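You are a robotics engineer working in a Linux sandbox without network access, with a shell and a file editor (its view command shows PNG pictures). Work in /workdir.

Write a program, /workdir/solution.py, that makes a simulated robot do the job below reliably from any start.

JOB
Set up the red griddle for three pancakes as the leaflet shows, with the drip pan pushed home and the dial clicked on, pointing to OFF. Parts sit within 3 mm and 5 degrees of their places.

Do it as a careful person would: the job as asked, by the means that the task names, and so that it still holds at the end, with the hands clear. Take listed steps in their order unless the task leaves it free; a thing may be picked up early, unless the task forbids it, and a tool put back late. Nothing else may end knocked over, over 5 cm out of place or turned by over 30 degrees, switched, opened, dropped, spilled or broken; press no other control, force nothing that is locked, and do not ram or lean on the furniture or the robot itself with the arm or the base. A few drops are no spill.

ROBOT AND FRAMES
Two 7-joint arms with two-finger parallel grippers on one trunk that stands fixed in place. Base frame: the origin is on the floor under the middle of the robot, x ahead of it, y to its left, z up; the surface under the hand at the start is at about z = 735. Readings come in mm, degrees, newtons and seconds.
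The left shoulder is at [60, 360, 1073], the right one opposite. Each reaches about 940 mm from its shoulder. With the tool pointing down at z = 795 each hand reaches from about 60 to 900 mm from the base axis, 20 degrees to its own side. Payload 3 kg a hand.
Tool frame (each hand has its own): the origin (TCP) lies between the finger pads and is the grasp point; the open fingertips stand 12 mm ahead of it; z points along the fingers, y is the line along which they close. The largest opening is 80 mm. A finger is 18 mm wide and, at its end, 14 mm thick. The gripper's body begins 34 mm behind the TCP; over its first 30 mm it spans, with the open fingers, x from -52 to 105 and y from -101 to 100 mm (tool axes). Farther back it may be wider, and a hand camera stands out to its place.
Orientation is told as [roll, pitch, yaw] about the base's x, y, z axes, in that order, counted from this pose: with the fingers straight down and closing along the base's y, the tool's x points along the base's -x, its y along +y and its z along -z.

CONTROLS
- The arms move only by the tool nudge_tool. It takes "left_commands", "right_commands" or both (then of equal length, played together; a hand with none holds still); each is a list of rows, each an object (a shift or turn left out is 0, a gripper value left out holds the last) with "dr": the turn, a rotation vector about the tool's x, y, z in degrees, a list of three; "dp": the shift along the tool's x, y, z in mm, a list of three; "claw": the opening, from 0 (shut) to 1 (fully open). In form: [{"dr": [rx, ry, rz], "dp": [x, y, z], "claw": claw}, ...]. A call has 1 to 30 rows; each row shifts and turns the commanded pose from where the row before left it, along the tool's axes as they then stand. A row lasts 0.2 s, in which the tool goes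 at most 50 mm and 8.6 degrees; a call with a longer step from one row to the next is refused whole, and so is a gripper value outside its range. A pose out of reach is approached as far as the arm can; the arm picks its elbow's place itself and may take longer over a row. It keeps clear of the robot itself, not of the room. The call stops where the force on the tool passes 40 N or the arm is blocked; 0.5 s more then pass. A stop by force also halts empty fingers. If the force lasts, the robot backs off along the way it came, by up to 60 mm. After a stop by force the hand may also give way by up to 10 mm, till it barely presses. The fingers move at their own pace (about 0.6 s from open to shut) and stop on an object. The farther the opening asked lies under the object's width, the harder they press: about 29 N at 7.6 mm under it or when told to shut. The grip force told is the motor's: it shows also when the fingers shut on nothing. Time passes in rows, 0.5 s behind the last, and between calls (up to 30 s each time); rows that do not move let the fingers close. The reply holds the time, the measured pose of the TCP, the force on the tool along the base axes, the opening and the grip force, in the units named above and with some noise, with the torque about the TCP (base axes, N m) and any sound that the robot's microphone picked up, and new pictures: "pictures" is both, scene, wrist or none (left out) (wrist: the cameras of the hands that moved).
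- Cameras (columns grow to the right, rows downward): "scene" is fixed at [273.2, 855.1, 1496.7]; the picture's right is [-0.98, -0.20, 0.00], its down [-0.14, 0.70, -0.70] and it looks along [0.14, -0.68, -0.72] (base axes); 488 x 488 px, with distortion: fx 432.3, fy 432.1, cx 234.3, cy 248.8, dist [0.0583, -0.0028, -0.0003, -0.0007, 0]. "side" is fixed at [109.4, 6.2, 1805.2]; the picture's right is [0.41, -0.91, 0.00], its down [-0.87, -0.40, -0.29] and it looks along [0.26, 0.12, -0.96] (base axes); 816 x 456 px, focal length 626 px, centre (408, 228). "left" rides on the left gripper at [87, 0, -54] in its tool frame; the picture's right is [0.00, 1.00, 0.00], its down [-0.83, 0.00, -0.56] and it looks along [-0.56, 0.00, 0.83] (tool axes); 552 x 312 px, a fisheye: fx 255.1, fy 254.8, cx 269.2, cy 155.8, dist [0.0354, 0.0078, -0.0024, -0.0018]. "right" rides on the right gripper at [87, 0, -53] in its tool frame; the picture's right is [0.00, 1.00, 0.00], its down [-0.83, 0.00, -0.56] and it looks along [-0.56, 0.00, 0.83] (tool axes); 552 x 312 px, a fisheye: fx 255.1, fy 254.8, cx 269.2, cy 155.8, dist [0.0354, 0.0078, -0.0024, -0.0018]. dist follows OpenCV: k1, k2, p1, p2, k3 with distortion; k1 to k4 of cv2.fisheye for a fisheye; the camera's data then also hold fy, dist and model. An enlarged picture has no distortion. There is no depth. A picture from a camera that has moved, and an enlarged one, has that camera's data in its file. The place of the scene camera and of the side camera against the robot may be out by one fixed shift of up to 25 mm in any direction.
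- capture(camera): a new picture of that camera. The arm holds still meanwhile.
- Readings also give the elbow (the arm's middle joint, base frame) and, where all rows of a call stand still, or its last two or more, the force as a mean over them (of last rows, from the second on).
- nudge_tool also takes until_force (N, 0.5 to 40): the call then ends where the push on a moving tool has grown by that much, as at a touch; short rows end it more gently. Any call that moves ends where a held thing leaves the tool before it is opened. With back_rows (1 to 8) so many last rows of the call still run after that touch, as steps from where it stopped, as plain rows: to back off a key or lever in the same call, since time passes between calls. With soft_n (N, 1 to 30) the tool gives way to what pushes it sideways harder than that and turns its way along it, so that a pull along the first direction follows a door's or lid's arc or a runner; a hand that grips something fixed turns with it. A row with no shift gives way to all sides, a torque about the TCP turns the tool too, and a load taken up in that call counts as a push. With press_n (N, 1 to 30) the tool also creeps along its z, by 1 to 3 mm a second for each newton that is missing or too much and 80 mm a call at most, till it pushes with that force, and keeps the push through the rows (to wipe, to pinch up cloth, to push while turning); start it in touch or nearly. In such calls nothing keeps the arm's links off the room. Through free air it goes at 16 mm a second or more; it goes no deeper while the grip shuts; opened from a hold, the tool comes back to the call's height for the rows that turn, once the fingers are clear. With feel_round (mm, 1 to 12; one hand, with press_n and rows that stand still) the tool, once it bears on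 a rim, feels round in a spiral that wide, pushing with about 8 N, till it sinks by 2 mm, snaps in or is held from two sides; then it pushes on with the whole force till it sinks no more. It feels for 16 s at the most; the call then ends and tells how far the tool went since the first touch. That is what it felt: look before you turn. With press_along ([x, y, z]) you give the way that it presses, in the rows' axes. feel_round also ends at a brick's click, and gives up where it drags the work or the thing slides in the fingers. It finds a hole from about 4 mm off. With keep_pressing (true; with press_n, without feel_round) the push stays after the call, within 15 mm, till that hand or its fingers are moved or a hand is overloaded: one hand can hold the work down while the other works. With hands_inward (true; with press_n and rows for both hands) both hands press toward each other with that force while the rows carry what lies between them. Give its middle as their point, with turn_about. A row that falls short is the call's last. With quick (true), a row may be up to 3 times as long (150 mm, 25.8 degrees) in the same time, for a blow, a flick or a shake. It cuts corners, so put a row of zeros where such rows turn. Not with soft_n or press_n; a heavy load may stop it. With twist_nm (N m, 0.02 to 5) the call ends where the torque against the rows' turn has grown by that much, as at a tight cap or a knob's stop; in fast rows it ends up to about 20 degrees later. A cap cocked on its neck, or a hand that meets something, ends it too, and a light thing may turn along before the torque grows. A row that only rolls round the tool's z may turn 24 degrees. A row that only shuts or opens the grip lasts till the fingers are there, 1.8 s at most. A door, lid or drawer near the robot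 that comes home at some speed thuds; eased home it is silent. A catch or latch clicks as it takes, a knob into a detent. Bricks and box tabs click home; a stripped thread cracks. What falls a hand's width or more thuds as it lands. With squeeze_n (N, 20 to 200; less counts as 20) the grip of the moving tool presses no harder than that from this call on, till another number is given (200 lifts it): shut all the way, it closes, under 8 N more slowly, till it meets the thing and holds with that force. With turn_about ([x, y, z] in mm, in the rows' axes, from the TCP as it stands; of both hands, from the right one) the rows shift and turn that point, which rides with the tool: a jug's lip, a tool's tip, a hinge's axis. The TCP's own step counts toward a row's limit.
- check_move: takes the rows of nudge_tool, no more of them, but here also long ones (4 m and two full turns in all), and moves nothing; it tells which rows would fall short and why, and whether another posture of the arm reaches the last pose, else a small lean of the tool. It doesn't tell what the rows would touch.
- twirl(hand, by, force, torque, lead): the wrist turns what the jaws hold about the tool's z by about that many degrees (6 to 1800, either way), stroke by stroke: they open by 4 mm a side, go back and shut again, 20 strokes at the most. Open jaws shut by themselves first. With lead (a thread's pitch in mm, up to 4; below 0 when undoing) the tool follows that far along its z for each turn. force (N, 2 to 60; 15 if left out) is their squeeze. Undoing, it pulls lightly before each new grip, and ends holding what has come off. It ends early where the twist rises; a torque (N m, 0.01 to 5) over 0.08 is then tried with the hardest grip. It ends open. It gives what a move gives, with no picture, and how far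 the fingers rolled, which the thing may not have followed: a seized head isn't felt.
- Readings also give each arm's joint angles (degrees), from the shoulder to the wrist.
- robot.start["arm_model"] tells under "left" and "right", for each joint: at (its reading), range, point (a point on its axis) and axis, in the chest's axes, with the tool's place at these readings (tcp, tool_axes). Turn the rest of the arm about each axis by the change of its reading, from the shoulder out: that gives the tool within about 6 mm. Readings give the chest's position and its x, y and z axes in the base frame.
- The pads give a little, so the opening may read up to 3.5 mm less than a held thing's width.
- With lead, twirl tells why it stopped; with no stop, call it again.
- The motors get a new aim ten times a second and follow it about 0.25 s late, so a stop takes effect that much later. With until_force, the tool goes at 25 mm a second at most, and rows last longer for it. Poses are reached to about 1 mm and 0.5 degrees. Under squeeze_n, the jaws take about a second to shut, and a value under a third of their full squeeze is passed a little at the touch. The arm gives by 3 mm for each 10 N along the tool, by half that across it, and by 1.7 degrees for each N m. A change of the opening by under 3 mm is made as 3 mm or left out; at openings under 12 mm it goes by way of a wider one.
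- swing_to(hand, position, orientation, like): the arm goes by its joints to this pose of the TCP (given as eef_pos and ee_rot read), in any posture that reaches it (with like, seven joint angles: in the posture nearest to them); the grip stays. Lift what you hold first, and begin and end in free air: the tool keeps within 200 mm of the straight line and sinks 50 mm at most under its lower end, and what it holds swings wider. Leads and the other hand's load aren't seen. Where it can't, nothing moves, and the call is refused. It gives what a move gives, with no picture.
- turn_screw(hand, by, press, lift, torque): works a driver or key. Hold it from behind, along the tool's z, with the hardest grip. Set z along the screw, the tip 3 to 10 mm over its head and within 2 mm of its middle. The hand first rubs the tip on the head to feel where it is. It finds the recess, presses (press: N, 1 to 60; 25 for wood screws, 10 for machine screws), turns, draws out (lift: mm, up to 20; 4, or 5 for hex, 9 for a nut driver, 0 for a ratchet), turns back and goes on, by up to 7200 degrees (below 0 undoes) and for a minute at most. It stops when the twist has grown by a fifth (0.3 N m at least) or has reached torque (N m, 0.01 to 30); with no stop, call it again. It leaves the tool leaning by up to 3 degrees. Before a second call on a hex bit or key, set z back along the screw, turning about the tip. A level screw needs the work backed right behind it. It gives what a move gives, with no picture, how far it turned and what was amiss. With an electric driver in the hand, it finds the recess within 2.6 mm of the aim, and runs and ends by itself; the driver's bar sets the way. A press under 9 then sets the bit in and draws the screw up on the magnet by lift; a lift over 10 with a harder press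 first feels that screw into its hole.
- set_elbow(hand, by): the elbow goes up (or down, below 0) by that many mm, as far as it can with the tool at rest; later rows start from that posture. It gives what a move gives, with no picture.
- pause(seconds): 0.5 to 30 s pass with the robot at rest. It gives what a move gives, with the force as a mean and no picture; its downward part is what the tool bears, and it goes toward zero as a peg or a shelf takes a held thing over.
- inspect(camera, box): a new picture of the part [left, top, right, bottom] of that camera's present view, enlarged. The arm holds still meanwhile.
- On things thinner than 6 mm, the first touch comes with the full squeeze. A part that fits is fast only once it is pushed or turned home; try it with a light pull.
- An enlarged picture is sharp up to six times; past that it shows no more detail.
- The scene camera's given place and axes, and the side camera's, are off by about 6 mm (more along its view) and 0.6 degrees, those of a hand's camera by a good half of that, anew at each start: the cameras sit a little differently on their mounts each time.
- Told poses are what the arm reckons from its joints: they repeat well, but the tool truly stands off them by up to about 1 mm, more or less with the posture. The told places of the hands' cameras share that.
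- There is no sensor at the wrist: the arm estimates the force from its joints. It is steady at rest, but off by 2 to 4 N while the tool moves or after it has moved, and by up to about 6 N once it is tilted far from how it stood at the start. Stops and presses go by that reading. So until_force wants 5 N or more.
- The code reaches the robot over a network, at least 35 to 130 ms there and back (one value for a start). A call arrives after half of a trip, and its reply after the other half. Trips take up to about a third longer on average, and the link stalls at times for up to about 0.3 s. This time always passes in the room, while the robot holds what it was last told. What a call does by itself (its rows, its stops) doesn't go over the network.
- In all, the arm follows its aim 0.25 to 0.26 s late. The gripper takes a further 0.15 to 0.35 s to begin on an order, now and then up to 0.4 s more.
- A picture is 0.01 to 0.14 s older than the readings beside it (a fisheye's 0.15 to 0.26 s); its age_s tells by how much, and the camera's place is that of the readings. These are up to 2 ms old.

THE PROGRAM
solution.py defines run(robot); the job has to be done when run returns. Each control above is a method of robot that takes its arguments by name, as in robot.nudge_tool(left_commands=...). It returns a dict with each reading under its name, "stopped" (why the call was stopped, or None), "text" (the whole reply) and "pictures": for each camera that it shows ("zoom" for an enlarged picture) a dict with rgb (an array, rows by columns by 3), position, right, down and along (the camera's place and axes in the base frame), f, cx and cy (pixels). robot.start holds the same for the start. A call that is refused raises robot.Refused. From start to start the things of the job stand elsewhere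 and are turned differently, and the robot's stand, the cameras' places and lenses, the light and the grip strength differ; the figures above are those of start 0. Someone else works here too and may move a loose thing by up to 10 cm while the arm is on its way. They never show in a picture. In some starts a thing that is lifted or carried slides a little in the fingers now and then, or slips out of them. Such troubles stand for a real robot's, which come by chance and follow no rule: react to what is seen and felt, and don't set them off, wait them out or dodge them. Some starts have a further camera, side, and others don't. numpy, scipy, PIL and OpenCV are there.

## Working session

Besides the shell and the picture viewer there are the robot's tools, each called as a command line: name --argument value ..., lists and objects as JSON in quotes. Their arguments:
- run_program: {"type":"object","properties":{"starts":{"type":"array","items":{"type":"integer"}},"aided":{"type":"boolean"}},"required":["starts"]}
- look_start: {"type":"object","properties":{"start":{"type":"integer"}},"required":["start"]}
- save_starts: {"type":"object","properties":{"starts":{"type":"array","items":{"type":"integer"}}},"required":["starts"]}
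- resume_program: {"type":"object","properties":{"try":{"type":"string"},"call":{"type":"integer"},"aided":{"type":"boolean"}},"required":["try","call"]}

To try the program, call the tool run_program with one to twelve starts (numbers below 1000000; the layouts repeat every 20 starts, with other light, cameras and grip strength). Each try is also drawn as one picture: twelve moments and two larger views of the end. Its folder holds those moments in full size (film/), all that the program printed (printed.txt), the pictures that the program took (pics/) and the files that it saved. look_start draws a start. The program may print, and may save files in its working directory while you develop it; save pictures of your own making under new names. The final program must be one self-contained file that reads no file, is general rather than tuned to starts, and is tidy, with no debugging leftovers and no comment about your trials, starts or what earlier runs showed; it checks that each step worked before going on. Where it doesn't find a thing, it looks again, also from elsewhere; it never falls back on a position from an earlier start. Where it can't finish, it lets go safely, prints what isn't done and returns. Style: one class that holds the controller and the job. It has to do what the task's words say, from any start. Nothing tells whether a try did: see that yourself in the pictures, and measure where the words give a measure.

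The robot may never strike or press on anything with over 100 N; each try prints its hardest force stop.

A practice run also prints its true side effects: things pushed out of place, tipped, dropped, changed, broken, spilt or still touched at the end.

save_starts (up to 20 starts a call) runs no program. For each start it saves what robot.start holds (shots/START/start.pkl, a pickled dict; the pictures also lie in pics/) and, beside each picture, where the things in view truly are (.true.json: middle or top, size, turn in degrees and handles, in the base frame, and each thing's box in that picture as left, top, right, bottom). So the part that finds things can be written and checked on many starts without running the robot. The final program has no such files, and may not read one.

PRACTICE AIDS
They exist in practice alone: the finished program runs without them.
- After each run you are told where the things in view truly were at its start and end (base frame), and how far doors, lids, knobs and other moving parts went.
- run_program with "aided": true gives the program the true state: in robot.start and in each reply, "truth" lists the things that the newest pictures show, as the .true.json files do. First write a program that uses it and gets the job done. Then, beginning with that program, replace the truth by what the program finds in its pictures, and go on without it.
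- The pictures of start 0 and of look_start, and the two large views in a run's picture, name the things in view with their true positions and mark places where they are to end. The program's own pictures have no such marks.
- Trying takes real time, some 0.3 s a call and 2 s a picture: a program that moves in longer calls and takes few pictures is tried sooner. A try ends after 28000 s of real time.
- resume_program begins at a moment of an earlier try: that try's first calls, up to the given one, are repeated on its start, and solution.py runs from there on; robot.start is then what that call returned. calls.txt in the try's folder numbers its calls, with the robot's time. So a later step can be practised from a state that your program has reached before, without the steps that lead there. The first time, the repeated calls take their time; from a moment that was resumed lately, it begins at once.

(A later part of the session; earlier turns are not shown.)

```bash
cd /workdir && cat src/30_camera.py src/40_find.py
```

```text
    # ------------------------------------------------------------------ pictures

    @staticmethod
    def told_camera(picture):
        pose = shift(*picture["position"])
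        pose[:3, :3] = Rotation.from_matrix(np.c_[picture["right"], picture["down"], picture["along"]]).as_matrix()
        return pose

    def camera(self, view):
        return view.told @ self.mount_error[view.hand]

    def project(self, view, points):
        """Pixels of base-frame points, and the mm that one pixel spans at each."""
        local = carry(inverse(self.camera(view)), points)
        scale = np.maximum(local[..., 2], 1.0) / view.f
        return local[..., :2] / scale[..., None] + view.centre, scale

    def picture(self, hand, target=None, size=None):
        """An enlarged picture, about size mm wide, of a point; without one, of all that fits."""
        lens = self.robot.start["pictures"][hand]
        rows, columns = lens["rgb"].shape[:2]
        half, centre = rows // 2 - 1, np.array([lens["cx"], lens["cy"]])
        if target is not None:
            local = carry(inverse(self.tool(hand) @ self.mount[hand]), target)
            off_axis = np.arctan2(length(local[:2]), local[2])
            centre = centre + lens["f"] * off_axis * local[:2] / max(length(local[:2]), 1e-6)
            half = int(np.clip(lens["f"] * np.arctan(size / 2 / length(local)), columns / 12, half))
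        u, v = np.clip(centre, half, [columns - 1 - half, rows - 1 - half]).astype(int).tolist()
        zoom = self.call("inspect", camera=hand, box=[u - half, v - half, u + half, v + half])["pictures"]["zoom"]
        return SimpleNamespace(hand=hand, tool=self.tool(hand), width=self.width(hand), told=self.told_camera(zoom),
                               f=zoom["f"], centre=np.array([zoom["cx"], zoom["cy"]]), rgb=zoom["rgb"], cache={})

    def viewpoint(self, hand, target, distance, yaw, slant):
        """The tool pose from which the camera sees the target along its axis, slant off the vertical."""
        mount = self.mount[hand]
        pitch = np.degrees(np.arccos(mount[2, 2])) - slant
        pose = turn(z=yaw) @ turn(y=pitch) @ DOWN
        return shift(*(target - carry(pose @ mount, (0, 0, distance)))) @ pose

    @staticmethod
    def slopes(view, blur):
        """The colour gradients of a picture at one blur, and the size of those that are only grain."""
        if blur not in view.cache:
            image = cv2.GaussianBlur(np.sqrt(view.rgb.astype(np.float32) / 255), (0, 0), blur)
            dx, dy = (cv2.Sobel(image, cv2.CV_32F, k, 1 - k, scale=blur / 8) for k in (1, 0))
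            grain = np.percentile(np.sqrt((dx[::4, ::4] ** 2 + dy[::4, ::4] ** 2).sum(2)), 30)
            view.cache[blur] = dx, dy, 2 * float(grain) + 0.002
        return view.cache[blur]

    def directions(self, view, spread):
        """Per pixel, the doubled angle of the edges within spread pixels, as a vector whose length is their certainty."""
        if ("directions", spread) not in view.cache:
            dx, dy, grain = self.slopes(view, 1.0)
            xx, yy, xy = (dx * dx).sum(2), (dy * dy).sum(2), (dx * dy).sum(2)
            field = np.dstack([xx - yy, 2 * xy, xx + yy]) / np.sqrt(xx + yy + grain ** 2)[..., None]
            field = cv2.GaussianBlur(field, (0, 0), spread)
            view.cache["directions", spread] = field[..., :2] / (field[..., 2:] + grain)
        return view.cache["directions", spread]

    @staticmethod
    def sample(image, pixels):
        flat = pixels.reshape(-1, 2).astype(np.float32)
        padded = np.resize(flat, (len(flat) // 1024 + 1, 1024, 2))
        values = cv2.remap(image, padded, None, cv2.INTER_LINEAR, borderMode=cv2.BORDER_REPLICATE)
        return values.reshape(-1, *image.shape[2:])[:len(flat)].reshape(*pixels.shape[:-1], *image.shape[2:])

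    def in_sight(self, view, points, others=()):
        """Which points are in the picture and hidden neither by the fingers nor by other things."""
        pixels, _ = self.project(view, points)
        seen = ((pixels > 4) & (pixels < len(view.rgb) - 5)).all(1)
        eye = self.camera(view)[:3, 3]
        solids = [(view.tool, gripper(view.width)[5:] + [[-1], [1]], ())]
        for pose, boxes, tubes in solids + [(item.pose, SHAPES[item.kind].boxes, SHAPES[item.kind].tubes) for item in others]:
            back = inverse(pose)
            seen[seen] = ~crosses(carry(back, points[seen]), carry(back, eye), boxes, tubes)
        return seen

    @staticmethod
    def outline(kind, eye):
        """The rows of a shape's edges that an eye in its frame can see."""
        model = SHAPES[kind]
        rows = [model.edges]
        for radius, low, high, darker in model.outlines:
            if length(eye[:2]) > 1.3 * radius:
                for s in (-1, 1):
                    angle = np.arctan2(eye[1], eye[0]) + s * np.arccos(radius / length(eye[:2]))
                    out = np.array([np.cos(angle), np.sin(angle), 0])
                    rows.append(line(radius * out + low * UP, radius * out + high * UP, darker * out, step=(high - low) / 9))
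        rows = np.vstack(rows + [side for solid in model.blocks for side in silhouette(*solid, eye)])
        rows = rows[((eye - rows[:, :3]) * rows[:, 10:]).sum(1) >= 0]
        return rows[~crosses(rows[:, :3], eye, model.boxes, model.tubes)]

    def edges(self, view, kind, pose, others=()):
        rows = self.outline(kind, carry(inverse(pose), self.camera(view)[:3, 3]))
        return rows[self.in_sight(view, carry(pose, rows[:, :3]), others)]

    def normals(self, view, points, tangents):
        pixels, scale = self.project(view, points)
        along = self.project(view, points + 0.1 * tangents)[0] - pixels
        along /= length(along)[..., None] + 1e-12
        return pixels, np.stack([-along[..., 1], along[..., 0]], -1), scale

    # ------------------------------------------------------------------ fitting

    def match(self, view, rows, pose, reach):
        """For each row of edges, the nearby edge in the picture: its pixel, the normal and its strength (0 to 1)."""
        points = carry(pose, rows[:, :3])
        pixels, normal, scale = self.normals(view, points, rows[:, 3:6] @ pose[:3, :3].T)
        darker = self.project(view, points + 0.1 * rows[:, 6:9] @ pose[:3, :3].T)[0] - pixels
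        sign = np.where(length(rows[:, 6:9]) > 0, -np.sign((darker * normal).sum(1)), 0)[:, None]
        span = max(2.0, reach / np.median(scale))
        blur = 1.0 if span < 12 else 2.0
        dx, dy, grain = self.slopes(view, blur)
        offsets = np.linspace(-span, span, int(np.clip(4 * span / blur, 12, 80)) // 2 * 2 + 1)
        across = pixels[:, None] + offsets[:, None] * normal[:, None]
        tangent = np.c_[normal[:, 1], -normal[:, 0]]
        spots = across + np.array([-2.0, 0, 2.0])[:, None, None, None] * blur * tangent[:, None]
        gx, gy = self.sample(dx, spots).mean(0), self.sample(dy, spots).mean(0)
        over = gx * normal[:, None, :1] + gy * normal[:, None, 1:]
        aslant = gx * tangent[:, None, :1] + gy * tangent[:, None, 1:]
        response = np.maximum(length(over) - 1.5 * length(aslant), 0) * (sign * over.sum(2) >= 0)
        valley = np.gradient(over.mean(2), offsets, axis=1) * 3 * blur
        response = np.where(rows[:, 9:10] > 0, np.maximum(valley, 0), response)
        left, mid, right = response[:, :-2], response[:, 1:-1], response[:, 2:]
        merit = np.sqrt(mid) * ((mid > left) & (mid >= right)) * np.exp(-0.7 * (offsets[1:-1] / span) ** 2)
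        index = np.arange(len(rows)), merit.argmax(1)
        fraction = 0.5 * (left - right)[index] / np.minimum((left - 2 * mid + right)[index], -1e-9)
        found = offsets[1:-1][index[1]] + np.clip(fraction, -1, 1) * (offsets[1] - offsets[0])
        strength = (merit[index] > 0) * mid[index] ** 2 / (mid[index] ** 2 + grain ** 2)
        return pixels + found[:, None] * normal, normal, strength

    def fit(self, kind, pose, views, reach=3.0, doubt=(5, 5, 5, 5, 5, 5), others=(), calibrate=False):
        """Moves a shape onto its edges in the views. doubt says how far the first pose may be off along and about
        the base axes. With calibrate, the camera's mount is fitted too. Returns the pose and the share of edges found."""
        hand = views[0].hand
        stiffness = 1 / np.square([*doubt, 3, 3, 3, 0.4, 0.4, 0.4])
        total = np.zeros(12)
        free = 12 if calibrate else 6
        share = 0.0
        for reach in np.geomspace(reach, 0.7, 5):
            matches = [(view, rows, *self.match(view, rows, pose, reach))
                       for view, rows in ((view, self.edges(view, kind, pose, others)) for view in views) if len(rows) > 5]
            if not matches:
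                return pose, 0.0
            for _ in range(4):
                pivot = carry(pose, SHAPES[kind].pivot)
                jacobians, errors, weights, hits = [], [], [], []
                for view, rows, goal, normal, strength in matches:
                    camera = self.camera(view)
                    points = carry(pose, rows[:, :3])
                    local = carry(inverse(camera), points)
                    pixels, scale = self.project(view, points)
                    error = ((pixels - goal) * normal).sum(1) * scale
                    pull = np.c_[normal, -(normal * local[:, :2]).sum(1) / local[:, 2]]
                    in_base = pull @ camera[:3, :3].T
                    jacobians.append(np.c_[in_base, np.radians(np.cross(points - pivot, in_base)),
                                           -pull, -np.radians(np.cross(local, pull))])
                    noise = np.hypot(scale, 0.25)
                    errors.append(error)
                    weights.append(strength / noise ** 2 / (1 + (error / np.maximum(0.3 * reach, 0.6 * noise)) ** 2) ** 2 / 4)
                    hits.append(strength * (abs(error) < 0.4 + noise))
                jacobian, error, weight = np.vstack(jacobians)[:, :free], np.concatenate(errors), np.concatenate(weights)
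                step = -np.linalg.solve(jacobian.T * weight @ jacobian + np.diag(stiffness[:free]),
                                        jacobian.T @ (weight * error) + (stiffness * total)[:free])
                total[:free] += step
                pose = displaced(pose, step, pivot)
                if calibrate:
                    self.mount_error[hand] = self.mount_error[hand] @ shift(*step[6:9]) @ turn(*step[9:])
                share = float(np.concatenate(hits).mean())
        return pose, share

    def agreement(self, view, rows, poses, blur):
        """For each pose and row, how well the picture's edges within about blur mm run along the row (-1 to 1)."""
        turns = poses[:, :3, :3].transpose(0, 2, 1)
        pixels, normal, scale = self.normals(view, rows[:, :3] @ turns + poses[:, None, :3, 3], rows[:, 3:6] @ turns)
        spread = float(2.0 ** np.clip(np.round(np.log2(blur / np.median(scale))), 0, 4))
        field = self.sample(self.directions(view, spread), pixels)
        return field[..., 0] * (normal[..., 0] ** 2 - normal[..., 1] ** 2) + field[..., 1] * 2 * normal[..., 0] * normal[..., 1]

    def search(self, kind, pose, views, doubt, others=(), rounds=6, count=160):
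        """Tries poses at random round the given one, ever closer to the best. Returns that and its agreement."""
        doubt = np.array(doubt, float)
        pivot = carry(pose, SHAPES[kind].pivot)
        seen = [(view, rows[::len(rows) // 70 + 1]) for view, rows in
                ((view, self.edges(view, kind, pose, others)) for view in views) if len(rows) > 10]
        if not seen:
            return pose, 0.0
        mean, cover = np.zeros(6), np.diag(doubt ** 2)
        for blur in np.geomspace(max(doubt[0] / 2, 1.0), 0.8, rounds):
            steps = self.rng.multivariate_normal(mean, cover, count, method="cholesky")
            steps[0] = mean
            poses = np.tile(pose, (count, 1, 1))
            turns = Rotation.from_rotvec(steps[:, 3:], degrees=True).as_matrix()
            poses[:, :3, :3] = turns @ pose[:3, :3]
            poses[:, :3, 3] = turns @ (pose[:3, 3] - pivot) + pivot + steps[:, :3]
            scores = np.hstack([self.agreement(view, rows, poses, blur) for view, rows in seen]).mean(1)
            best = np.argsort(0.004 * ((steps / doubt) ** 2).sum(1) - scores)[:count // 10]
            mean, cover = steps[best].mean(0), 1.2 * np.cov(steps[best].T) + 0.15 * cover
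        return poses[best[0]], float(scores[best[0]])

    def brightness(self, views, part):
        """How bright a part's dark points are, as a share of the light parts of their pictures; 0 if none is in sight."""
        points, shares = carry(part.pose, SHAPES[part.kind].dark), []
        for view in views:
            pixels = self.project(view, points[self.in_sight(view, points, [part])])[0]
            if len(pixels):
                shares += list(self.sample(view.rgb, pixels).max(1) / np.percentile(view.rgb[::8, ::8].max(2), 85))
        return np.median(shares) if shares else 0.0

    def pointing(self, pose, views):
        """The pose of the dial turned to where the dark line on its top is seen."""
        angles = np.arange(360)
        spokes = np.array([carry(pose @ turn(z=angle), [(0, radius, 18.2) for radius in range(5, 11)]) for angle in angles])
        shade = sum(self.sample(view.rgb, self.project(view, spokes)[0]).mean((1, 2)) for view in views)
        apart = wrap(angles - shade.argmin())
        weight = np.maximum(np.median(shade) - shade, 1e-3) ** 2 * (abs(apart) < 25)
        return pose @ turn(z=shade.argmin() + weight @ apart / weight.sum())

    def recognise(self, kind, guess, views, doubt, others=(), count=160):
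        """Searches and fits a shape near a pose. Its merit is about 1 where the thing is there, and under SURE if not."""
        model = SHAPES[kind]
        pose, share = self.fit(kind, self.search(kind, guess, views, doubt, others, count=count)[0], views, 2.0, doubt, others)
        if not model.yaw_step:
            pose = pose @ turn(z=-heading(inverse(guess) @ pose))
        if kind == "dial" and lean(pose) < UPSET:
            pose = self.pointing(pose, views)
        part = thing(kind, pose)
        sunk = TABLE - surface(part)[:, 2].min()
        pale = self.brightness(views, part) if len(model.dark) and (kind != "dial" or lean(pose) < UPSET) else 0.0
        return pose, share / model.typical - 0.05 * max(0.0, sunk - 3) - max(0.0, pale - 0.75)

    # ------------------------------------------------------------------ finding things

    def plan_view(self, view, low, high, z, step):
        """The picture laid on a level plane: the plane's points, their colours and which of them the view sees."""
        points = np.stack(np.meshgrid(np.arange(low[0], high[0], step), np.arange(low[1], high[1], step), [z]), -1)[:, :, 0]
        seen = self.in_sight(view, points.reshape(-1, 3)).reshape(points.shape[:2])
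        return points, self.sample(view.rgb, self.project(view, points)[0]).astype(float), seen

    def spot_griddle(self, view):
        """A first pose of the griddle, from the shape of its red top; None if that isn't in the picture."""
        points, colour, seen = self.plan_view(view, (200, -400), (950, 750), TABLE + 46, 3.0)
        red = seen & (colour[..., 0] > 1.7 * colour[..., 1]) & (colour[..., 0] > 50) & (colour[..., 2] > 0.72 * colour[..., 1])
        count, labels, stats, _ = cv2.connectedComponentsWithStats(cv2.morphologyEx(red.astype(np.uint8), cv2.MORPH_CLOSE, np.ones((3, 3))))
        if count < 2 or stats[1:, cv2.CC_STAT_AREA].max() < 600:
            return None
        middle = points[labels == 1 + stats[1:, cv2.CC_STAT_AREA].argmax()].mean(0)
        poses = np.array([shift(middle[0], middle[1], TABLE) @ turn(z=yaw) @ shift(x, y)
                          for yaw in range(-138, -41, SHAPES["griddle"].yaw_step)
                          for x in range(-60, 61, 6) for y in range(0, 85, 6)])
        scores = self.agreement(view, SHAPES["griddle"].edges[::4], poses, 3.0).mean(1)
        tries = [self.fit("griddle", self.search("griddle", poses[i], [view], (4, 4, 2, 0.1, 0.1, 2))[0], [view], doubt=LEVEL)
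                 for i in np.argsort(-scores)[:4]]
        pose, share = max(tries, key=lambda found: found[1])
        return pose if share > 0.4 else None

    def spot_leaflet(self, views):
        """Notes the leaflet that stands behind the griddle, so that the hands keep clear of it."""
        poses = np.array([self.griddle.pose @ shift(x, y) @ turn(z=yaw)
                          for x in range(-250, 251, 10) for y in range(100, 280, 6) for yaw in range(-21, 22, 3)])
        rows = SHAPES["leaflet"].edges[::2]
        points = rows[:, :3] @ poses[:, :3, :3].transpose(0, 2, 1) + poses[:, None, :3, 3]
        scores = np.zeros(len(poses))
        for view in views:
            inside = (abs(self.project(view, points)[0] - len(view.rgb) / 2) < len(view.rgb) / 2 - 4).all(-1)
            if inside.any():
                scores += (self.agreement(view, rows, poses, 4.0) * inside).sum(1)
        pose, share = self.fit("leaflet", poses[scores.argmax()], views, 6.0, LEVEL)
        if share > 0.35:
            self.things.append(thing("leaflet", pose))

    def solve_mount(self, hand, views, guess):
        """Finds how the hand's camera really sits, from views of the griddle from several sides. Returns the
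        griddle's pose, or None if the views don't agree on it."""
        corners = carry(RECESS, [(x, y, 0) for x in (-130, 130) for y in (-100, 50)])
        loose, sightings = (7, 7, 6, 0.6, 0.6, 1.5), []
        self.mount_error[hand] = np.eye(4)
        for view in views:
            pose, share = max((self.fit("griddle", self.search("griddle", guess, [view], loose, count=300)[0], [view], doubt=loose)
                               for _ in range(3)), key=lambda found: found[1])
            if share > 0.6:
                sightings.append((view, carry(inverse(view.told) @ pose, corners)))
        if len(sightings) < 3:
            return None

        def unpack(x):
            return shift(*x[:3]) @ turn(*x[3:6]), shift(*x[6:8], TABLE - guess[2, 3]) @ guess @ turn(z=x[8])

        def errors(x):
            mount_error, pose = unpack(x)
            gaps = [carry(view.told @ mount_error, local) - carry(pose, corners) for view, local in sightings]
            return np.r_[np.ravel(gaps) / 0.6, x[:3] / 3, x[3:6] / 0.4]

        self.mount_error[hand], pose = unpack(least_squares(errors, np.zeros(9), loss="soft_l1").x)
        pose, share = self.fit("griddle", pose, [view for view, _ in sightings], 2.0, LEVEL, calibrate=True)
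        return pose if share > 0.6 else None

    def edge_map(self, views, low, high):
        """For each point of a grid by height, x and y, the quadratic form that tells how well an edge in a given
        direction through it agrees with the views. It is padded all round."""
        z, x, y = np.meshgrid(TABLE + np.arange(0, 156, LAYER), *(np.arange(low[k], high[k], CELL) for k in (0, 1)), indexing="ij")
        grid = np.stack([x, y, z], -1)
        total, count = np.zeros((len(PAIRS), *x.shape), np.float32), np.zeros(x.shape, np.float32)
        for view in views:
            seen = self.in_sight(view, grid[5].reshape(-1, 3)).reshape(x.shape[1:])
            if seen.sum() < 100:
                continue
            rows, columns = (slice(index.min(), index.max() + 2) for index in np.nonzero(seen))
            pixels, scale = self.project(view, grid[:, rows, columns])
            inside = seen[rows, columns] & ((pixels > 3) & (pixels < len(view.rgb) - 4)).all(-1)
            field = inside * (self.sample(self.directions(view, float(np.clip(np.round(2 / np.median(scale)), 2, 8))), pixels) @ (1, -1j))
            spots = pixels @ (1, 1j)
            ways = [np.gradient(spots, step, axis=axis) for axis, step in ((1, CELL), (2, CELL), (0, LAYER))]
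            field /= (abs(ways[0]) ** 2 + abs(ways[1]) ** 2) / 2
            for layer, (i, k) in zip(total, PAIRS):
                layer[:, rows, columns] -= (field * ways[i] * ways[k]).real * (1 + (i != k))
            count[:, rows, columns] += inside
        return np.pad(total / (count + 0.5), ((0, 0), (0, 0), (PAD, PAD), (PAD, PAD)))

    @staticmethod
    def score_map(edge_map, rows, rest):
        """How well the edges of a shape at the pose rest agree with an edge map, for each shift over its grid."""
        score = np.zeros(np.subtract(edge_map.shape[2:], 2 * PAD), np.float32)
        cells = np.round(carry(rest, rows[:, :3]) / (CELL, CELL, LAYER)).astype(int) + (PAD, PAD, 0)
        tangents = rows[:, 3:6] @ rest[:3, :3].T
        for (x, y, z), weights in zip(cells, tangents[:, PAIRS].prod(2)):
            for k in np.flatnonzero(abs(weights) > 0.08):
                window = edge_map[k, np.clip(z, 0, edge_map.shape[1] - 1), x:x + score.shape[0], y:y + score.shape[1]]
                cv2.scaleAdd(window, weights[k], score, score)
        return score / np.sqrt((tangents[:, :2] ** 2).sum())

    def proposals(self, kind, edge_map, low, tilts, floors, count):
        """The parts of a kind, tilted in one of some ways and at one of some heights, that best match an edge map."""
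        model, peaks = SHAPES[kind], []
        for tilt in tilts:
            rows = self.outline(kind, carry(inverse(tilt), 350 * UP)) if model.mark is None or lean(tilt) > 1 else model.mark
            rows = rows[np.linspace(0, len(rows) - 1, 64).astype(int)]
            yaws = range(0, 360, model.yaw_step or (15 if 1 < lean(tilt) < 179 else 360))
            for rest in [shift(z=floor) @ turn(z=yaw) @ standing(kind, tilt) for yaw in yaws for floor in floors]:
                score = self.score_map(edge_map, rows, rest)
                for _ in range(min(count, 3 + 100 // len(yaws))):
                    x, y = np.unravel_index(score.argmax(), score.shape)
                    peaks.append((score[x, y], thing(kind, shift(low[0] + x * CELL, low[1] + y * CELL, TABLE) @ rest)))
                    score[max(0, x - 7):x + 8, max(0, y - 7):y + 8] = -np.inf
        chosen = []
        for _, part in sorted(peaks, key=lambda peak: -peak[0]):
            if not any(alike(part, earlier) for earlier in chosen) and self.fits_in(part):
                chosen.append(part)
                if len(chosen) == count:
                    break
        return chosen

    def best_views(self, views, part, count=4):
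        """The views that show most of a thing, from nearest above it."""
        shown = [self.in_sight(view, surface(part)[::9]).mean() for view in views]
        merit = [share / length(self.camera(view)[:3, 3] - centre(part)) for share, view in zip(shown, views)]
        return [views[i] for i in np.argsort(merit)[::-1][:count] if shown[i] > 0.4]

    def sightings(self, views, parts):
        """Proposed parts fitted to the views, each with its merit. Where one wasn't there before, it takes more to count."""
        found = []
        for part in parts:
            tilt = 4 if part.kind == "plate" else 6 if lean(part.pose) < 1 else 9
            part.pose, merit = self.recognise(part.kind, part.pose, self.best_views(views, part), (3, 3, 3, tilt, tilt, 4))
            found.append((merit - 0.25 * sum(ghost.kind == part.kind and alike(part, ghost) for ghost in self.ghosts), part))
        return found

    def detect(self, views, low, high, fallen=False):
        """Adds the missing parts that the views show between two corners of the table; with fallen, also in odd poses."""
        edge_map, found = self.edge_map(views, low, high), []
        floors = (1, 7, 48) if fallen else (1, 7)
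        for kind in filter(self.missing, KIT):
            upright = self.sightings(views, self.proposals(kind, edge_map, low, [np.eye(4)], floors, 2 * self.missing(kind) + 4))
            found += upright
            if fallen and sum(merit > 1.1 and self.fits_in(part) for merit, part in upright) < self.missing(kind):
                found += self.sightings(views, self.proposals(kind, edge_map, low, SHAPES[kind].tilts, floors, 16))
        for merit, part in sorted(found, key=lambda sighting: -sighting[0]):
            if merit > SURE and self.missing(part.kind) and self.fits_in(part):
                self.things.append(part)

    def missing(self, kind):
        return KIT[kind] - sum(item.kind == kind for item in self.things)

    def fits_in(self, part):
        """Whether a sighting rests on something, and lies in nothing that is known to be there."""
        model, middle = SHAPES[part.kind], centre(part)[None]
        for item in self.things:
            solid = SHAPES[item.kind].boxes if item.kind in ("griddle", "plate") else SHAPES[item.kind].bounds
            nests = item.place is not None and item.kind in ("ring", "collar") and item.kind != part.kind
            if not nests and (gap(item.pose, solid, middle) < 1 or gap(part.pose, model.bounds, centre(item)[None]) < 1):
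                return False
        return (surface(part)[:, 2].min() < TABLE + BOARD + 7
                or any(gap(part.pose, model.bounds, surface(item)) < 8 for item in self.things if item.kind != "leaflet"))
```

```bash
cd /workdir && cat src/45_survey.py src/50_plan.py src/60_handle.py
```

```text
    # ------------------------------------------------------------------ looking round

    def glance(self, hand, pose, target=None, size=None):
        self.travel(hand, pose, OPENING)
        return self.picture(hand, target, size)

    def views_round(self, hand, target, distance, size, count):
        """Pictures of a point from easy poses that differ as much as they can."""
        clouds = self.clouds()
        poses = [self.viewpoint(hand, target, distance, yaw, slant) for yaw in range(-105, 106, 15) for slant in (10, 25, 40)]
        ease = np.array([-200 * self.strain(hand, pose) + 20 * self.clearance(hand, pose, clouds) for pose in poses])
        chosen = [poses[np.argmax(ease - [abs(heading(pose @ DOWN)) / 10 for pose in poses])]]
        while len(chosen) < count:
            apart = [min(length(rotvec(inverse(pose) @ other)) for other in chosen) for pose in poses]
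            chosen.append(poses[np.argmax(ease + np.minimum(apart, 70))])
        chosen.sort(key=lambda pose: self.wrist_yaw(hand, pose))
        return [self.glance(hand, pose, target, size) for pose in chosen]

    def sweep(self, hand, across, rows, yaw=0.0):
        """Pictures from above of a grid on the hand's side of the griddle."""
        spots = [(-SIDE[hand] * x, y) for index, x in enumerate(across) for y in rows[::(-1) ** index]]
        return [self.glance(hand, self.viewpoint(hand, carry(self.griddle.pose, (x, y, 46)), 350, yaw, 14 if y > 0 else 4))
                for x, y in spots]

    def find_griddle(self):
        for hand, x, y in (("left", 540, 150), ("left", 480, 400), ("right", 540, -100), ("left", 620, 250), ("right", 500, -350)):
            self.use(hand)
            pose = self.spot_griddle(self.glance(hand, self.viewpoint(hand, np.array([x, y, TABLE + 46]), 420, 0, 10)))
            if pose is not None:
                return pose
        raise RuntimeError("the griddle was not found")

    def survey(self):
        """Finds the griddle, tunes both hand cameras on it, and finds what lies round it."""
        self.griddle = thing("griddle", self.find_griddle(), np.eye(4))
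        self.things.append(self.griddle)
        views = []
        for hand in HANDS:
            self.use(hand)
            for distance in (320, 360, 300):
                pose = self.solve_mount(hand, self.views_round(hand, carry(self.griddle.pose, 46 * UP), distance, 350, 4), self.griddle.pose)
                if pose is not None:
                    break
                self.griddle.pose = self.find_griddle()
                self.use(hand)
            else:
                raise RuntimeError(f"the {hand} camera could not be tuned")
            self.griddle.pose = pose
            views += self.sweep(hand, (140, 300, 460), (50, -110))
        self.spot_leaflet(views)
        self.detect(views, self.griddle.pose[:2, 3] - (320, 570), self.griddle.pose[:2, 3] + (220, 570))

    def search_table(self, kind):
        """Looks over the table again, each time from other places, until a part of this kind turns up."""
        wanted = self.missing(kind)
        for hand in HANDS[::1 if kind in ("plate", "ring") else -1]:
            self.use(hand)
            offset, yaw = self.rng.uniform(-40, 40), self.rng.uniform(-30, 30)
            views = self.sweep(hand, np.arange(60, 600, 160) + offset, (90, -40, -170), yaw)
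            self.detect(views, self.griddle.pose[:2, 3] - (340, 680), self.griddle.pose[:2, 3] + (260, 680), (0, 45))
            if self.missing(kind) < wanted:
                return

    def look_for(self, hand, part):
        """Forgets where a part was thought to be, and looks round that spot for it."""
        spot = np.append(centre(part)[:2], TABLE + 40)
        self.things = self.besides(part)
        on_griddle = gap(self.griddle.pose, SHAPES["griddle"].bounds, spot[None]) < 30
        reach = 130 + SHAPES[part.kind].size / 3
        views = self.views_round(hand, spot, 1.7 * reach, 2.4 * reach, 3)
        self.detect(views, spot[:2] - reach, spot[:2] + reach, (0, 45) if on_griddle else (0,))

    def look_at(self, hand, part, margin=0.0):
        return self.picture(hand, centre(part), 1.2 * SHAPES[part.kind].size + margin)

    def confirm(self, part, view, doubt):
        """Corrects the pose of a part that rests near where it was thought to be; tells whether it is there."""
        others = self.besides(part)
        for scale in (1, 2.5):
            pose, merit = self.recognise(part.kind, part.pose, [view], np.multiply(doubt, scale), others, int(160 * scale))
            if lean(pose) < 5:
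                flat, flat_merit = self.recognise(part.kind, levelled(pose), [view], (1.5, 1.5, 1, 0.2, 0.2, 1), others)
                pose, merit = (flat, flat_merit) if flat_merit > merit - 0.1 else (pose, merit)
            if merit > (0.8 if scale == 1 else SURE):
                part.pose = pose
                return True
        return False

    def measure_held(self, hand, view):
        """Finds how the held part now sits in the fingers; tells whether it was seen there."""
        part = self.held[hand]
        for scale in (1, 3, 6):
            pose, merit = self.recognise(part.kind, view.tool @ part.in_hand, [view], scale * np.array([1.2, 1.2, 1.2, 2, 2, 2]),
                                         self.besides(part), 100 + 60 * scale)
            if merit > (0.8 if scale == 1 else SURE):
                part.pose, part.in_hand = pose, inverse(view.tool) @ pose
                return True
        return False

    def measure_griddle(self, view):
        """Corrects the pose of the griddle, with all that is on it; tells whether it was seen."""
        for scale in (1, 3):
            doubt = (2 * scale, 2 * scale, 0.8, 0.1, 0.1, 0.5 * scale)
            pose, merit = self.recognise("griddle", self.griddle.pose, [view], doubt, self.besides(self.griddle), 160 * scale)
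            if merit > (0.8 if scale == 1 else SURE):
                self.set_griddle(pose)
                return True
        return False

    def play(self, kind, place, views):
        """How far the part of a kind that lies under a place has shifted in its seat, as a pose in the griddle's frame."""
        base = min((item for item in self.things if item.kind == kind and item.place is not None),
                   key=lambda item: length((item.place - place)[:3, 3]))
        pose, merit = self.recognise(kind, base.pose, views, (0.8, 0.8, 0.2, 0.1, 0.1, 0.1), self.besides(base))
        way = (inverse(self.griddle.pose) @ pose @ inverse(base.place) @ place - place)[:2, 3]
        return shift(*np.clip(way, -2.5, 2.5) * (merit > 0.5))

    def set_griddle(self, pose):
        pose = levelled(pose)
        pose[2, 3] = np.clip(pose[2, 3], TABLE - 2, TABLE + 2)
        for item in self.things:
            if item.place is not None:
                item.pose = pose @ item.place

    # ------------------------------------------------------------------ planning

    def besides(self, part):
        return [item for item in self.things if item is not part]

    def clouds(self, part=None):
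        return [carry(item.pose, SHAPES[item.kind].cloud) for item in self.besides(part)]

    def clearance(self, hand, pose, clouds):
        """The least gap, up to 30 mm, that the hand at a pose and what it holds leave to the things and the boards."""
        part = self.held[hand]
        solids = [(pose, gripper(self.width(hand) if part else OPENING))]
        if part:
            solids.append((pose @ part.in_hand, SHAPES[part.kind].bounds))
        cloud = np.vstack([np.zeros((1, 3)), *clouds])
        return min(min(gap(at, boxes, cloud), lowest(at, boxes).min() - TABLE - BOARD) for at, boxes in solids)

    def travel(self, hand, goal, opening=None):
        """Goes up, across and down to a pose, no higher than it takes to clear everything."""
        start, part = self.tool(hand), self.held[hand]
        clouds = self.clouds(part)
        level = min(start[2, 3], goal[2, 3])
        if length((goal - start)[:2, 3]) > 15 or self.miss(hand, goal)[1] > 10:
            level = level if part else max(level, TABLE + 160)
            while level < TABLE + 380 and any(self.clearance(hand, pose, clouds) < (14 if part else 25) for pose in
                                              [raised(start, level)] + self.path(hand, raised(start, level), raised(goal, level), 20)):
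                level += 10
        stops = [raised(start, level), raised(goal, level), goal]
        rows = self.rows(hand, stops[:1], 20 if part else 45) + self.rows(hand, stops[1:], 30 if part else 45, stops[0]) + [{}, {}]
        if opening is not None:
            rows[len(self.rows(hand, stops[:1], 45))]["claw"] = opening / OPENING
        self.nudge(hand, rows)
        if part:
            part.pose = self.tool(hand) @ part.in_hand
        return self.reached(hand, goal)

    def awkwardness(self, hand, pose, opening, clouds):
        """The cost of a pose of the hand, from the arm's strain, tight gaps, a turned wrist and reaching into the far
        corners of the table, where other work stands. NEVER or more if it can't be taken."""
        strain = self.strain(hand, pose)
        if strain > 1:
            return NEVER * strain
        boxes = gripper(opening)
        gaps = np.array([gap(pose, boxes, cloud) for cloud in clouds] + [lowest(pose, boxes[:5]).min() - TABLE - BOARD])
        ends = carry(inverse(self.griddle.pose) @ pose, [(0, -100, -34), (0, 100, -34), (105, 0, -38)])
        return (5 * strain ** 2 + (np.maximum(14 - gaps, 0) ** 2).sum() / 50 + NEVER * (gaps.min() < 1)
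                + abs(self.wrist_yaw(hand, pose)) / 300 + abs(self.bearing(hand, pose)) / 150 + max(0.0, (abs(ends[:, 0]) + ends[:, 1]).max() - 560) / 40)

    @staticmethod
    def spins(kind):
        return [turn(z=spin) for spin in range(0, 360, 360 if SHAPES[kind].yaw_step else 15)]

    def holds(self, part, pose):
        """The costs of holding a part at a pose, by hand, grip and spin."""
        clouds = [cloud for cloud in self.clouds(part) if length(cloud[:, :2] - pose[:2, 3]).min() < 200]
        return np.array([[[self.awkwardness(hand, pose @ spin @ way.pose, way.opening, clouds) + way.cost / 2
                           for spin in self.spins(part.kind)] for way in SHAPES[part.kind].grips] for hand in HANDS])

    def free_spots(self, part):
        """Places on the bare table in front of the griddle where a part could be set down."""
        cloud = np.vstack(self.clouds(part))
        spots = [shift(x, -165) @ turn(z=yaw) for x in (0, 55, -55, 110, -110)
                 for yaw in ((0, 70, -70, 180) if SHAPES[part.kind].yaw_step else (0,))]
        room = [gap(self.griddle.pose @ spot, SHAPES[part.kind].bounds, cloud) for spot in spots]
        return [spot for spot, free in zip(spots, room) if free >= min(20, max(room))]

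    def plan(self, part, place):
        """The cheapest hand and grip that take a part to its place, or else to a spot from which it can get there."""
        pick, put = self.holds(part, part.pose), self.holds(part, self.griddle.pose @ place).min(2, keepdims=True)
        options = [(pick + put, None)]
        if (pick + put).min() > pick.min() + put.min() + 3:
            for spot in self.free_spots(part):
                between = self.holds(part, self.griddle.pose @ spot).min(2, keepdims=True)
                options.append((pick + between + (between + put).min() + 3, spot))
        costs, spot = min(options, key=lambda option: option[0].min())
        hand, way, spin = np.unravel_index(costs.argmin(), costs.shape)
        return SimpleNamespace(cost=costs.min(), part=part, hand=HANDS[hand], grip=SHAPES[part.kind].grips[way],
                               spin=self.spins(part.kind)[spin], spot=spot)

    def best_place(self, hand, places):
        """Of some places, spun as it suits, the one that is easiest for the part as it sits in the hand; and its cost."""
        part = self.held[hand]
        clouds = self.clouds(part)
        places = [place @ spin for place in places for spin in self.spins(part.kind)]
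        costs = [self.awkwardness(hand, self.griddle.pose @ place @ inverse(part.in_hand), part.grip.opening, clouds) for place in places]
        return places[np.argmin(costs)], min(costs)

    # ------------------------------------------------------------------ handling

    def use(self, hand):
        self.park(HANDS[1 - HANDS.index(hand)])

    def holding(self, hand):
        """Whether the fingers are still as far apart as the part in them is wide."""
        return self.width(hand) > 1.0 and abs(self.width(hand) - self.held[hand].grip.width) < 5

    def carry_to(self, hand, *poses, **options):
        part = self.held[hand]
        self.move(hand, *(pose @ inverse(part.in_hand) for pose in poses), **options)
        part.pose = self.tool(hand) @ part.in_hand

    def release(self, hand):
        """Opens the fingers and rises clear of the part."""
        part, self.held[hand] = self.held[hand], None
        self.set_opening(hand, part.grip.opening)
        self.move(hand, shift(z=55) @ self.tool(hand), step=20, rest=2)

    def take(self, plan):
        """Looks at a part on the way down to it and grips it; if it isn't there, looks for it instead."""
        hand, part, way = plan.hand, plan.part, plan.grip
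        self.use(hand)
        for height, margin, doubt in ((130, 40, (2.5, 2.5, 2, 3, 3, 3)), (30, 10, (1.5, 1.5, 1.5, 2, 2, 2))):
            if not self.travel(hand, shift(z=height) @ part.pose @ plan.spin @ way.pose, way.opening):
                self.recover_arm(hand)
                return False
            if not self.confirm(part, self.look_at(hand, part, margin), doubt):
                self.look_for(hand, part)
                return False
        goal = part.pose @ plan.spin @ way.pose
        self.move(hand, shift(*carry(part.pose, 22 * UP) - part.pose[:3, 3]) @ goal, goal, step=5, until_force=8)
        self.held[hand], part.grip, part.in_hand = part, way, inverse(self.tool(hand)) @ part.pose
        if self.miss(hand, goal)[0] < 4:
            self.set_opening(hand, 0)
            if self.holding(hand):
                return True
        self.release(hand)
        self.look_for(hand, part)
        return False

    def recover_arm(self, hand):
        """Backs an arm that was stopped or fell short away upward."""
        self.move(hand, shift(z=60) @ self.tool(hand), step=20)
        if not self.held[hand]:
            self.park(hand)

    def brace(self, hand):
        """Holds the griddle down with shut fingers, so that it doesn't slide away from the pan."""
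        if self.bracing:
            return
        self.bracing = hand
        tip = self.griddle.pose @ BRACES[hand] @ shift(z=-12)
        if self.travel(hand, shift(z=30) @ tip, 0):
            self.move(hand, tip, step=4, until_force=6)
            self.nudge(hand, [{} for _ in range(10)], press_n=28, press_along=(-UP @ tip[:3, :3]).tolist(), keep_pressing=True)

    def unbrace(self):
        if self.bracing:
            self.move(self.bracing, shift(z=30) @ self.tool(self.bracing), step=10)
            self.park(self.bracing)
            self.bracing = None

    def offset(self, part, place):
        """How far a part is from a place: the shift in the griddle's axes, and the angle."""
        error = inverse(place) @ inverse(self.griddle.pose) @ part.pose
        return place[:3, :3] @ error[:3, 3], length(rotvec(error)) if SHAPES[part.kind].yaw_step else lean(error)

    def is_at(self, part, place, slack=1.0):
        way, angle = self.offset(part, place)
        return length(way[:2]) < 2.2 * slack and abs(way[2]) < 2.5 * slack and angle < 3.5 * slack

    def line_up(self, hand, place):
        """Carries the held part to the start of its way in, measures it and its place, and corrects for both.
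        Returns the place as it was measured, or None if something is amiss."""
        part = self.held[hand]
        way = WAYS[part.kind]
        if not self.travel(hand, self.griddle.pose @ shift(*way.route[0]) @ place @ inverse(part.in_hand)) or not self.holding(hand):
            return None
        if part.kind == "pan":
            self.brace(HANDS[1 - HANDS.index(hand)])
        close, wide = self.look_at(hand, part), self.picture(hand)
        if not self.measure_held(hand, close) or not self.measure_griddle(wide) or self.best_place(hand, [place])[1] >= NEVER:
            return None
        if way.base:
            place = self.play(way.base, place, [close, wide]) @ place
        self.carry_to(hand, *(self.griddle.pose @ shift(*stop) @ place for stop in way.route), step=15, rest=2)
        return place if self.holding(hand) else None

    def push_in(self, hand, place):
        """Goes the last of the way by feel; tells whether the part got to its place."""
        part = self.held[hand]
        way = WAYS[part.kind]
        ahead = -way.route[-1] / length(way.route[-1])
        self.heard = ""
        self.carry_to(hand, self.griddle.pose @ shift(*ahead * way.past) @ place, step=2.5, rest=2, until_force=way.force)
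        return self.holding(hand) and self.measure_held(hand, self.look_at(hand, part)) and self.is_at(part, place)

    def put(self, hand, place):
        """Sets the held part in its place and lets go; tells whether it was then seen there."""
        part = self.held[hand]
        spun = self.best_place(hand, [place])[0]
        for _ in range(3):
            seat = self.line_up(hand, spun)
            if seat is None:
                return False
            if self.push_in(hand, seat):
                self.release(hand)
                self.unbrace()
                return self.check(hand, part, seat)
            if not self.holding(hand):
                return False
            self.carry_to(hand, self.griddle.pose @ shift(*WAYS[part.kind].route[-1]) @ seat, step=8)
        return False

    def check(self, hand, part, place):
        if not self.confirm(part, self.look_at(hand, part, 10), (1, 1, 1, 1.5, 1.5, 1.5)):
            self.look_for(hand, part)
            return False
        return self.is_at(part, place, 1.2)

    def put_aside(self, hand, spots):
        """Sets the held part down on the table, at the easiest of some spots."""
        part = self.held[hand]
        spot = self.griddle.pose @ self.best_place(hand, spots)[0]
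        self.travel(hand, shift(z=25) @ spot @ inverse(part.in_hand))
        if self.holding(hand):
            self.measure_held(hand, self.look_at(hand, part))
            self.carry_to(hand, shift(z=14) @ spot, shift(z=-1) @ spot, step=3, until_force=6)
            self.release(hand)

    # ------------------------------------------------------------------ the job

    def install(self, kind, place):
        """Brings one part of a kind to its place, by way of the table if it has to change hands or grips."""
        for _ in range(10):
            loose = [item for item in self.things if item.kind == kind and item.place is None]
            plan = min((self.plan(part, place) for part in loose), key=lambda plan: plan.cost, default=None)
            if plan is None or (plan.cost >= NEVER and self.missing(kind)):
                self.search_table(kind)
                continue
            if plan.cost >= NEVER:
                raise RuntimeError(f"no grip takes the {kind} to its place without a collision")
            hand, part = plan.hand, plan.part
            if not self.take(plan):
                continue
            if plan.spot is None and self.put(hand, place):
                part.pose, part.place = self.griddle.pose @ place, place
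                return
            self.unbrace()
            if self.held[hand] and self.holding(hand):
                self.put_aside(hand, self.free_spots(part) if plan.spot is None else [plan.spot])
            if self.held[hand]:
                self.release(hand)
                self.look_for(hand, part)
        raise RuntimeError(f"the {kind} could not be put in its place")

    def run(self):
        steps = list(STEPS)
        try:
            self.survey()
            while steps:
                self.install(*steps[0])
                steps.pop(0)
            print("The griddle is set up.")
        except (RuntimeError, self.robot.Refused) as trouble:
            print(f"Stopped: {trouble}. Not done: {', '.join(kind for kind, _ in steps)}.")
        for hand in HANDS:
            self.park(hand)
```

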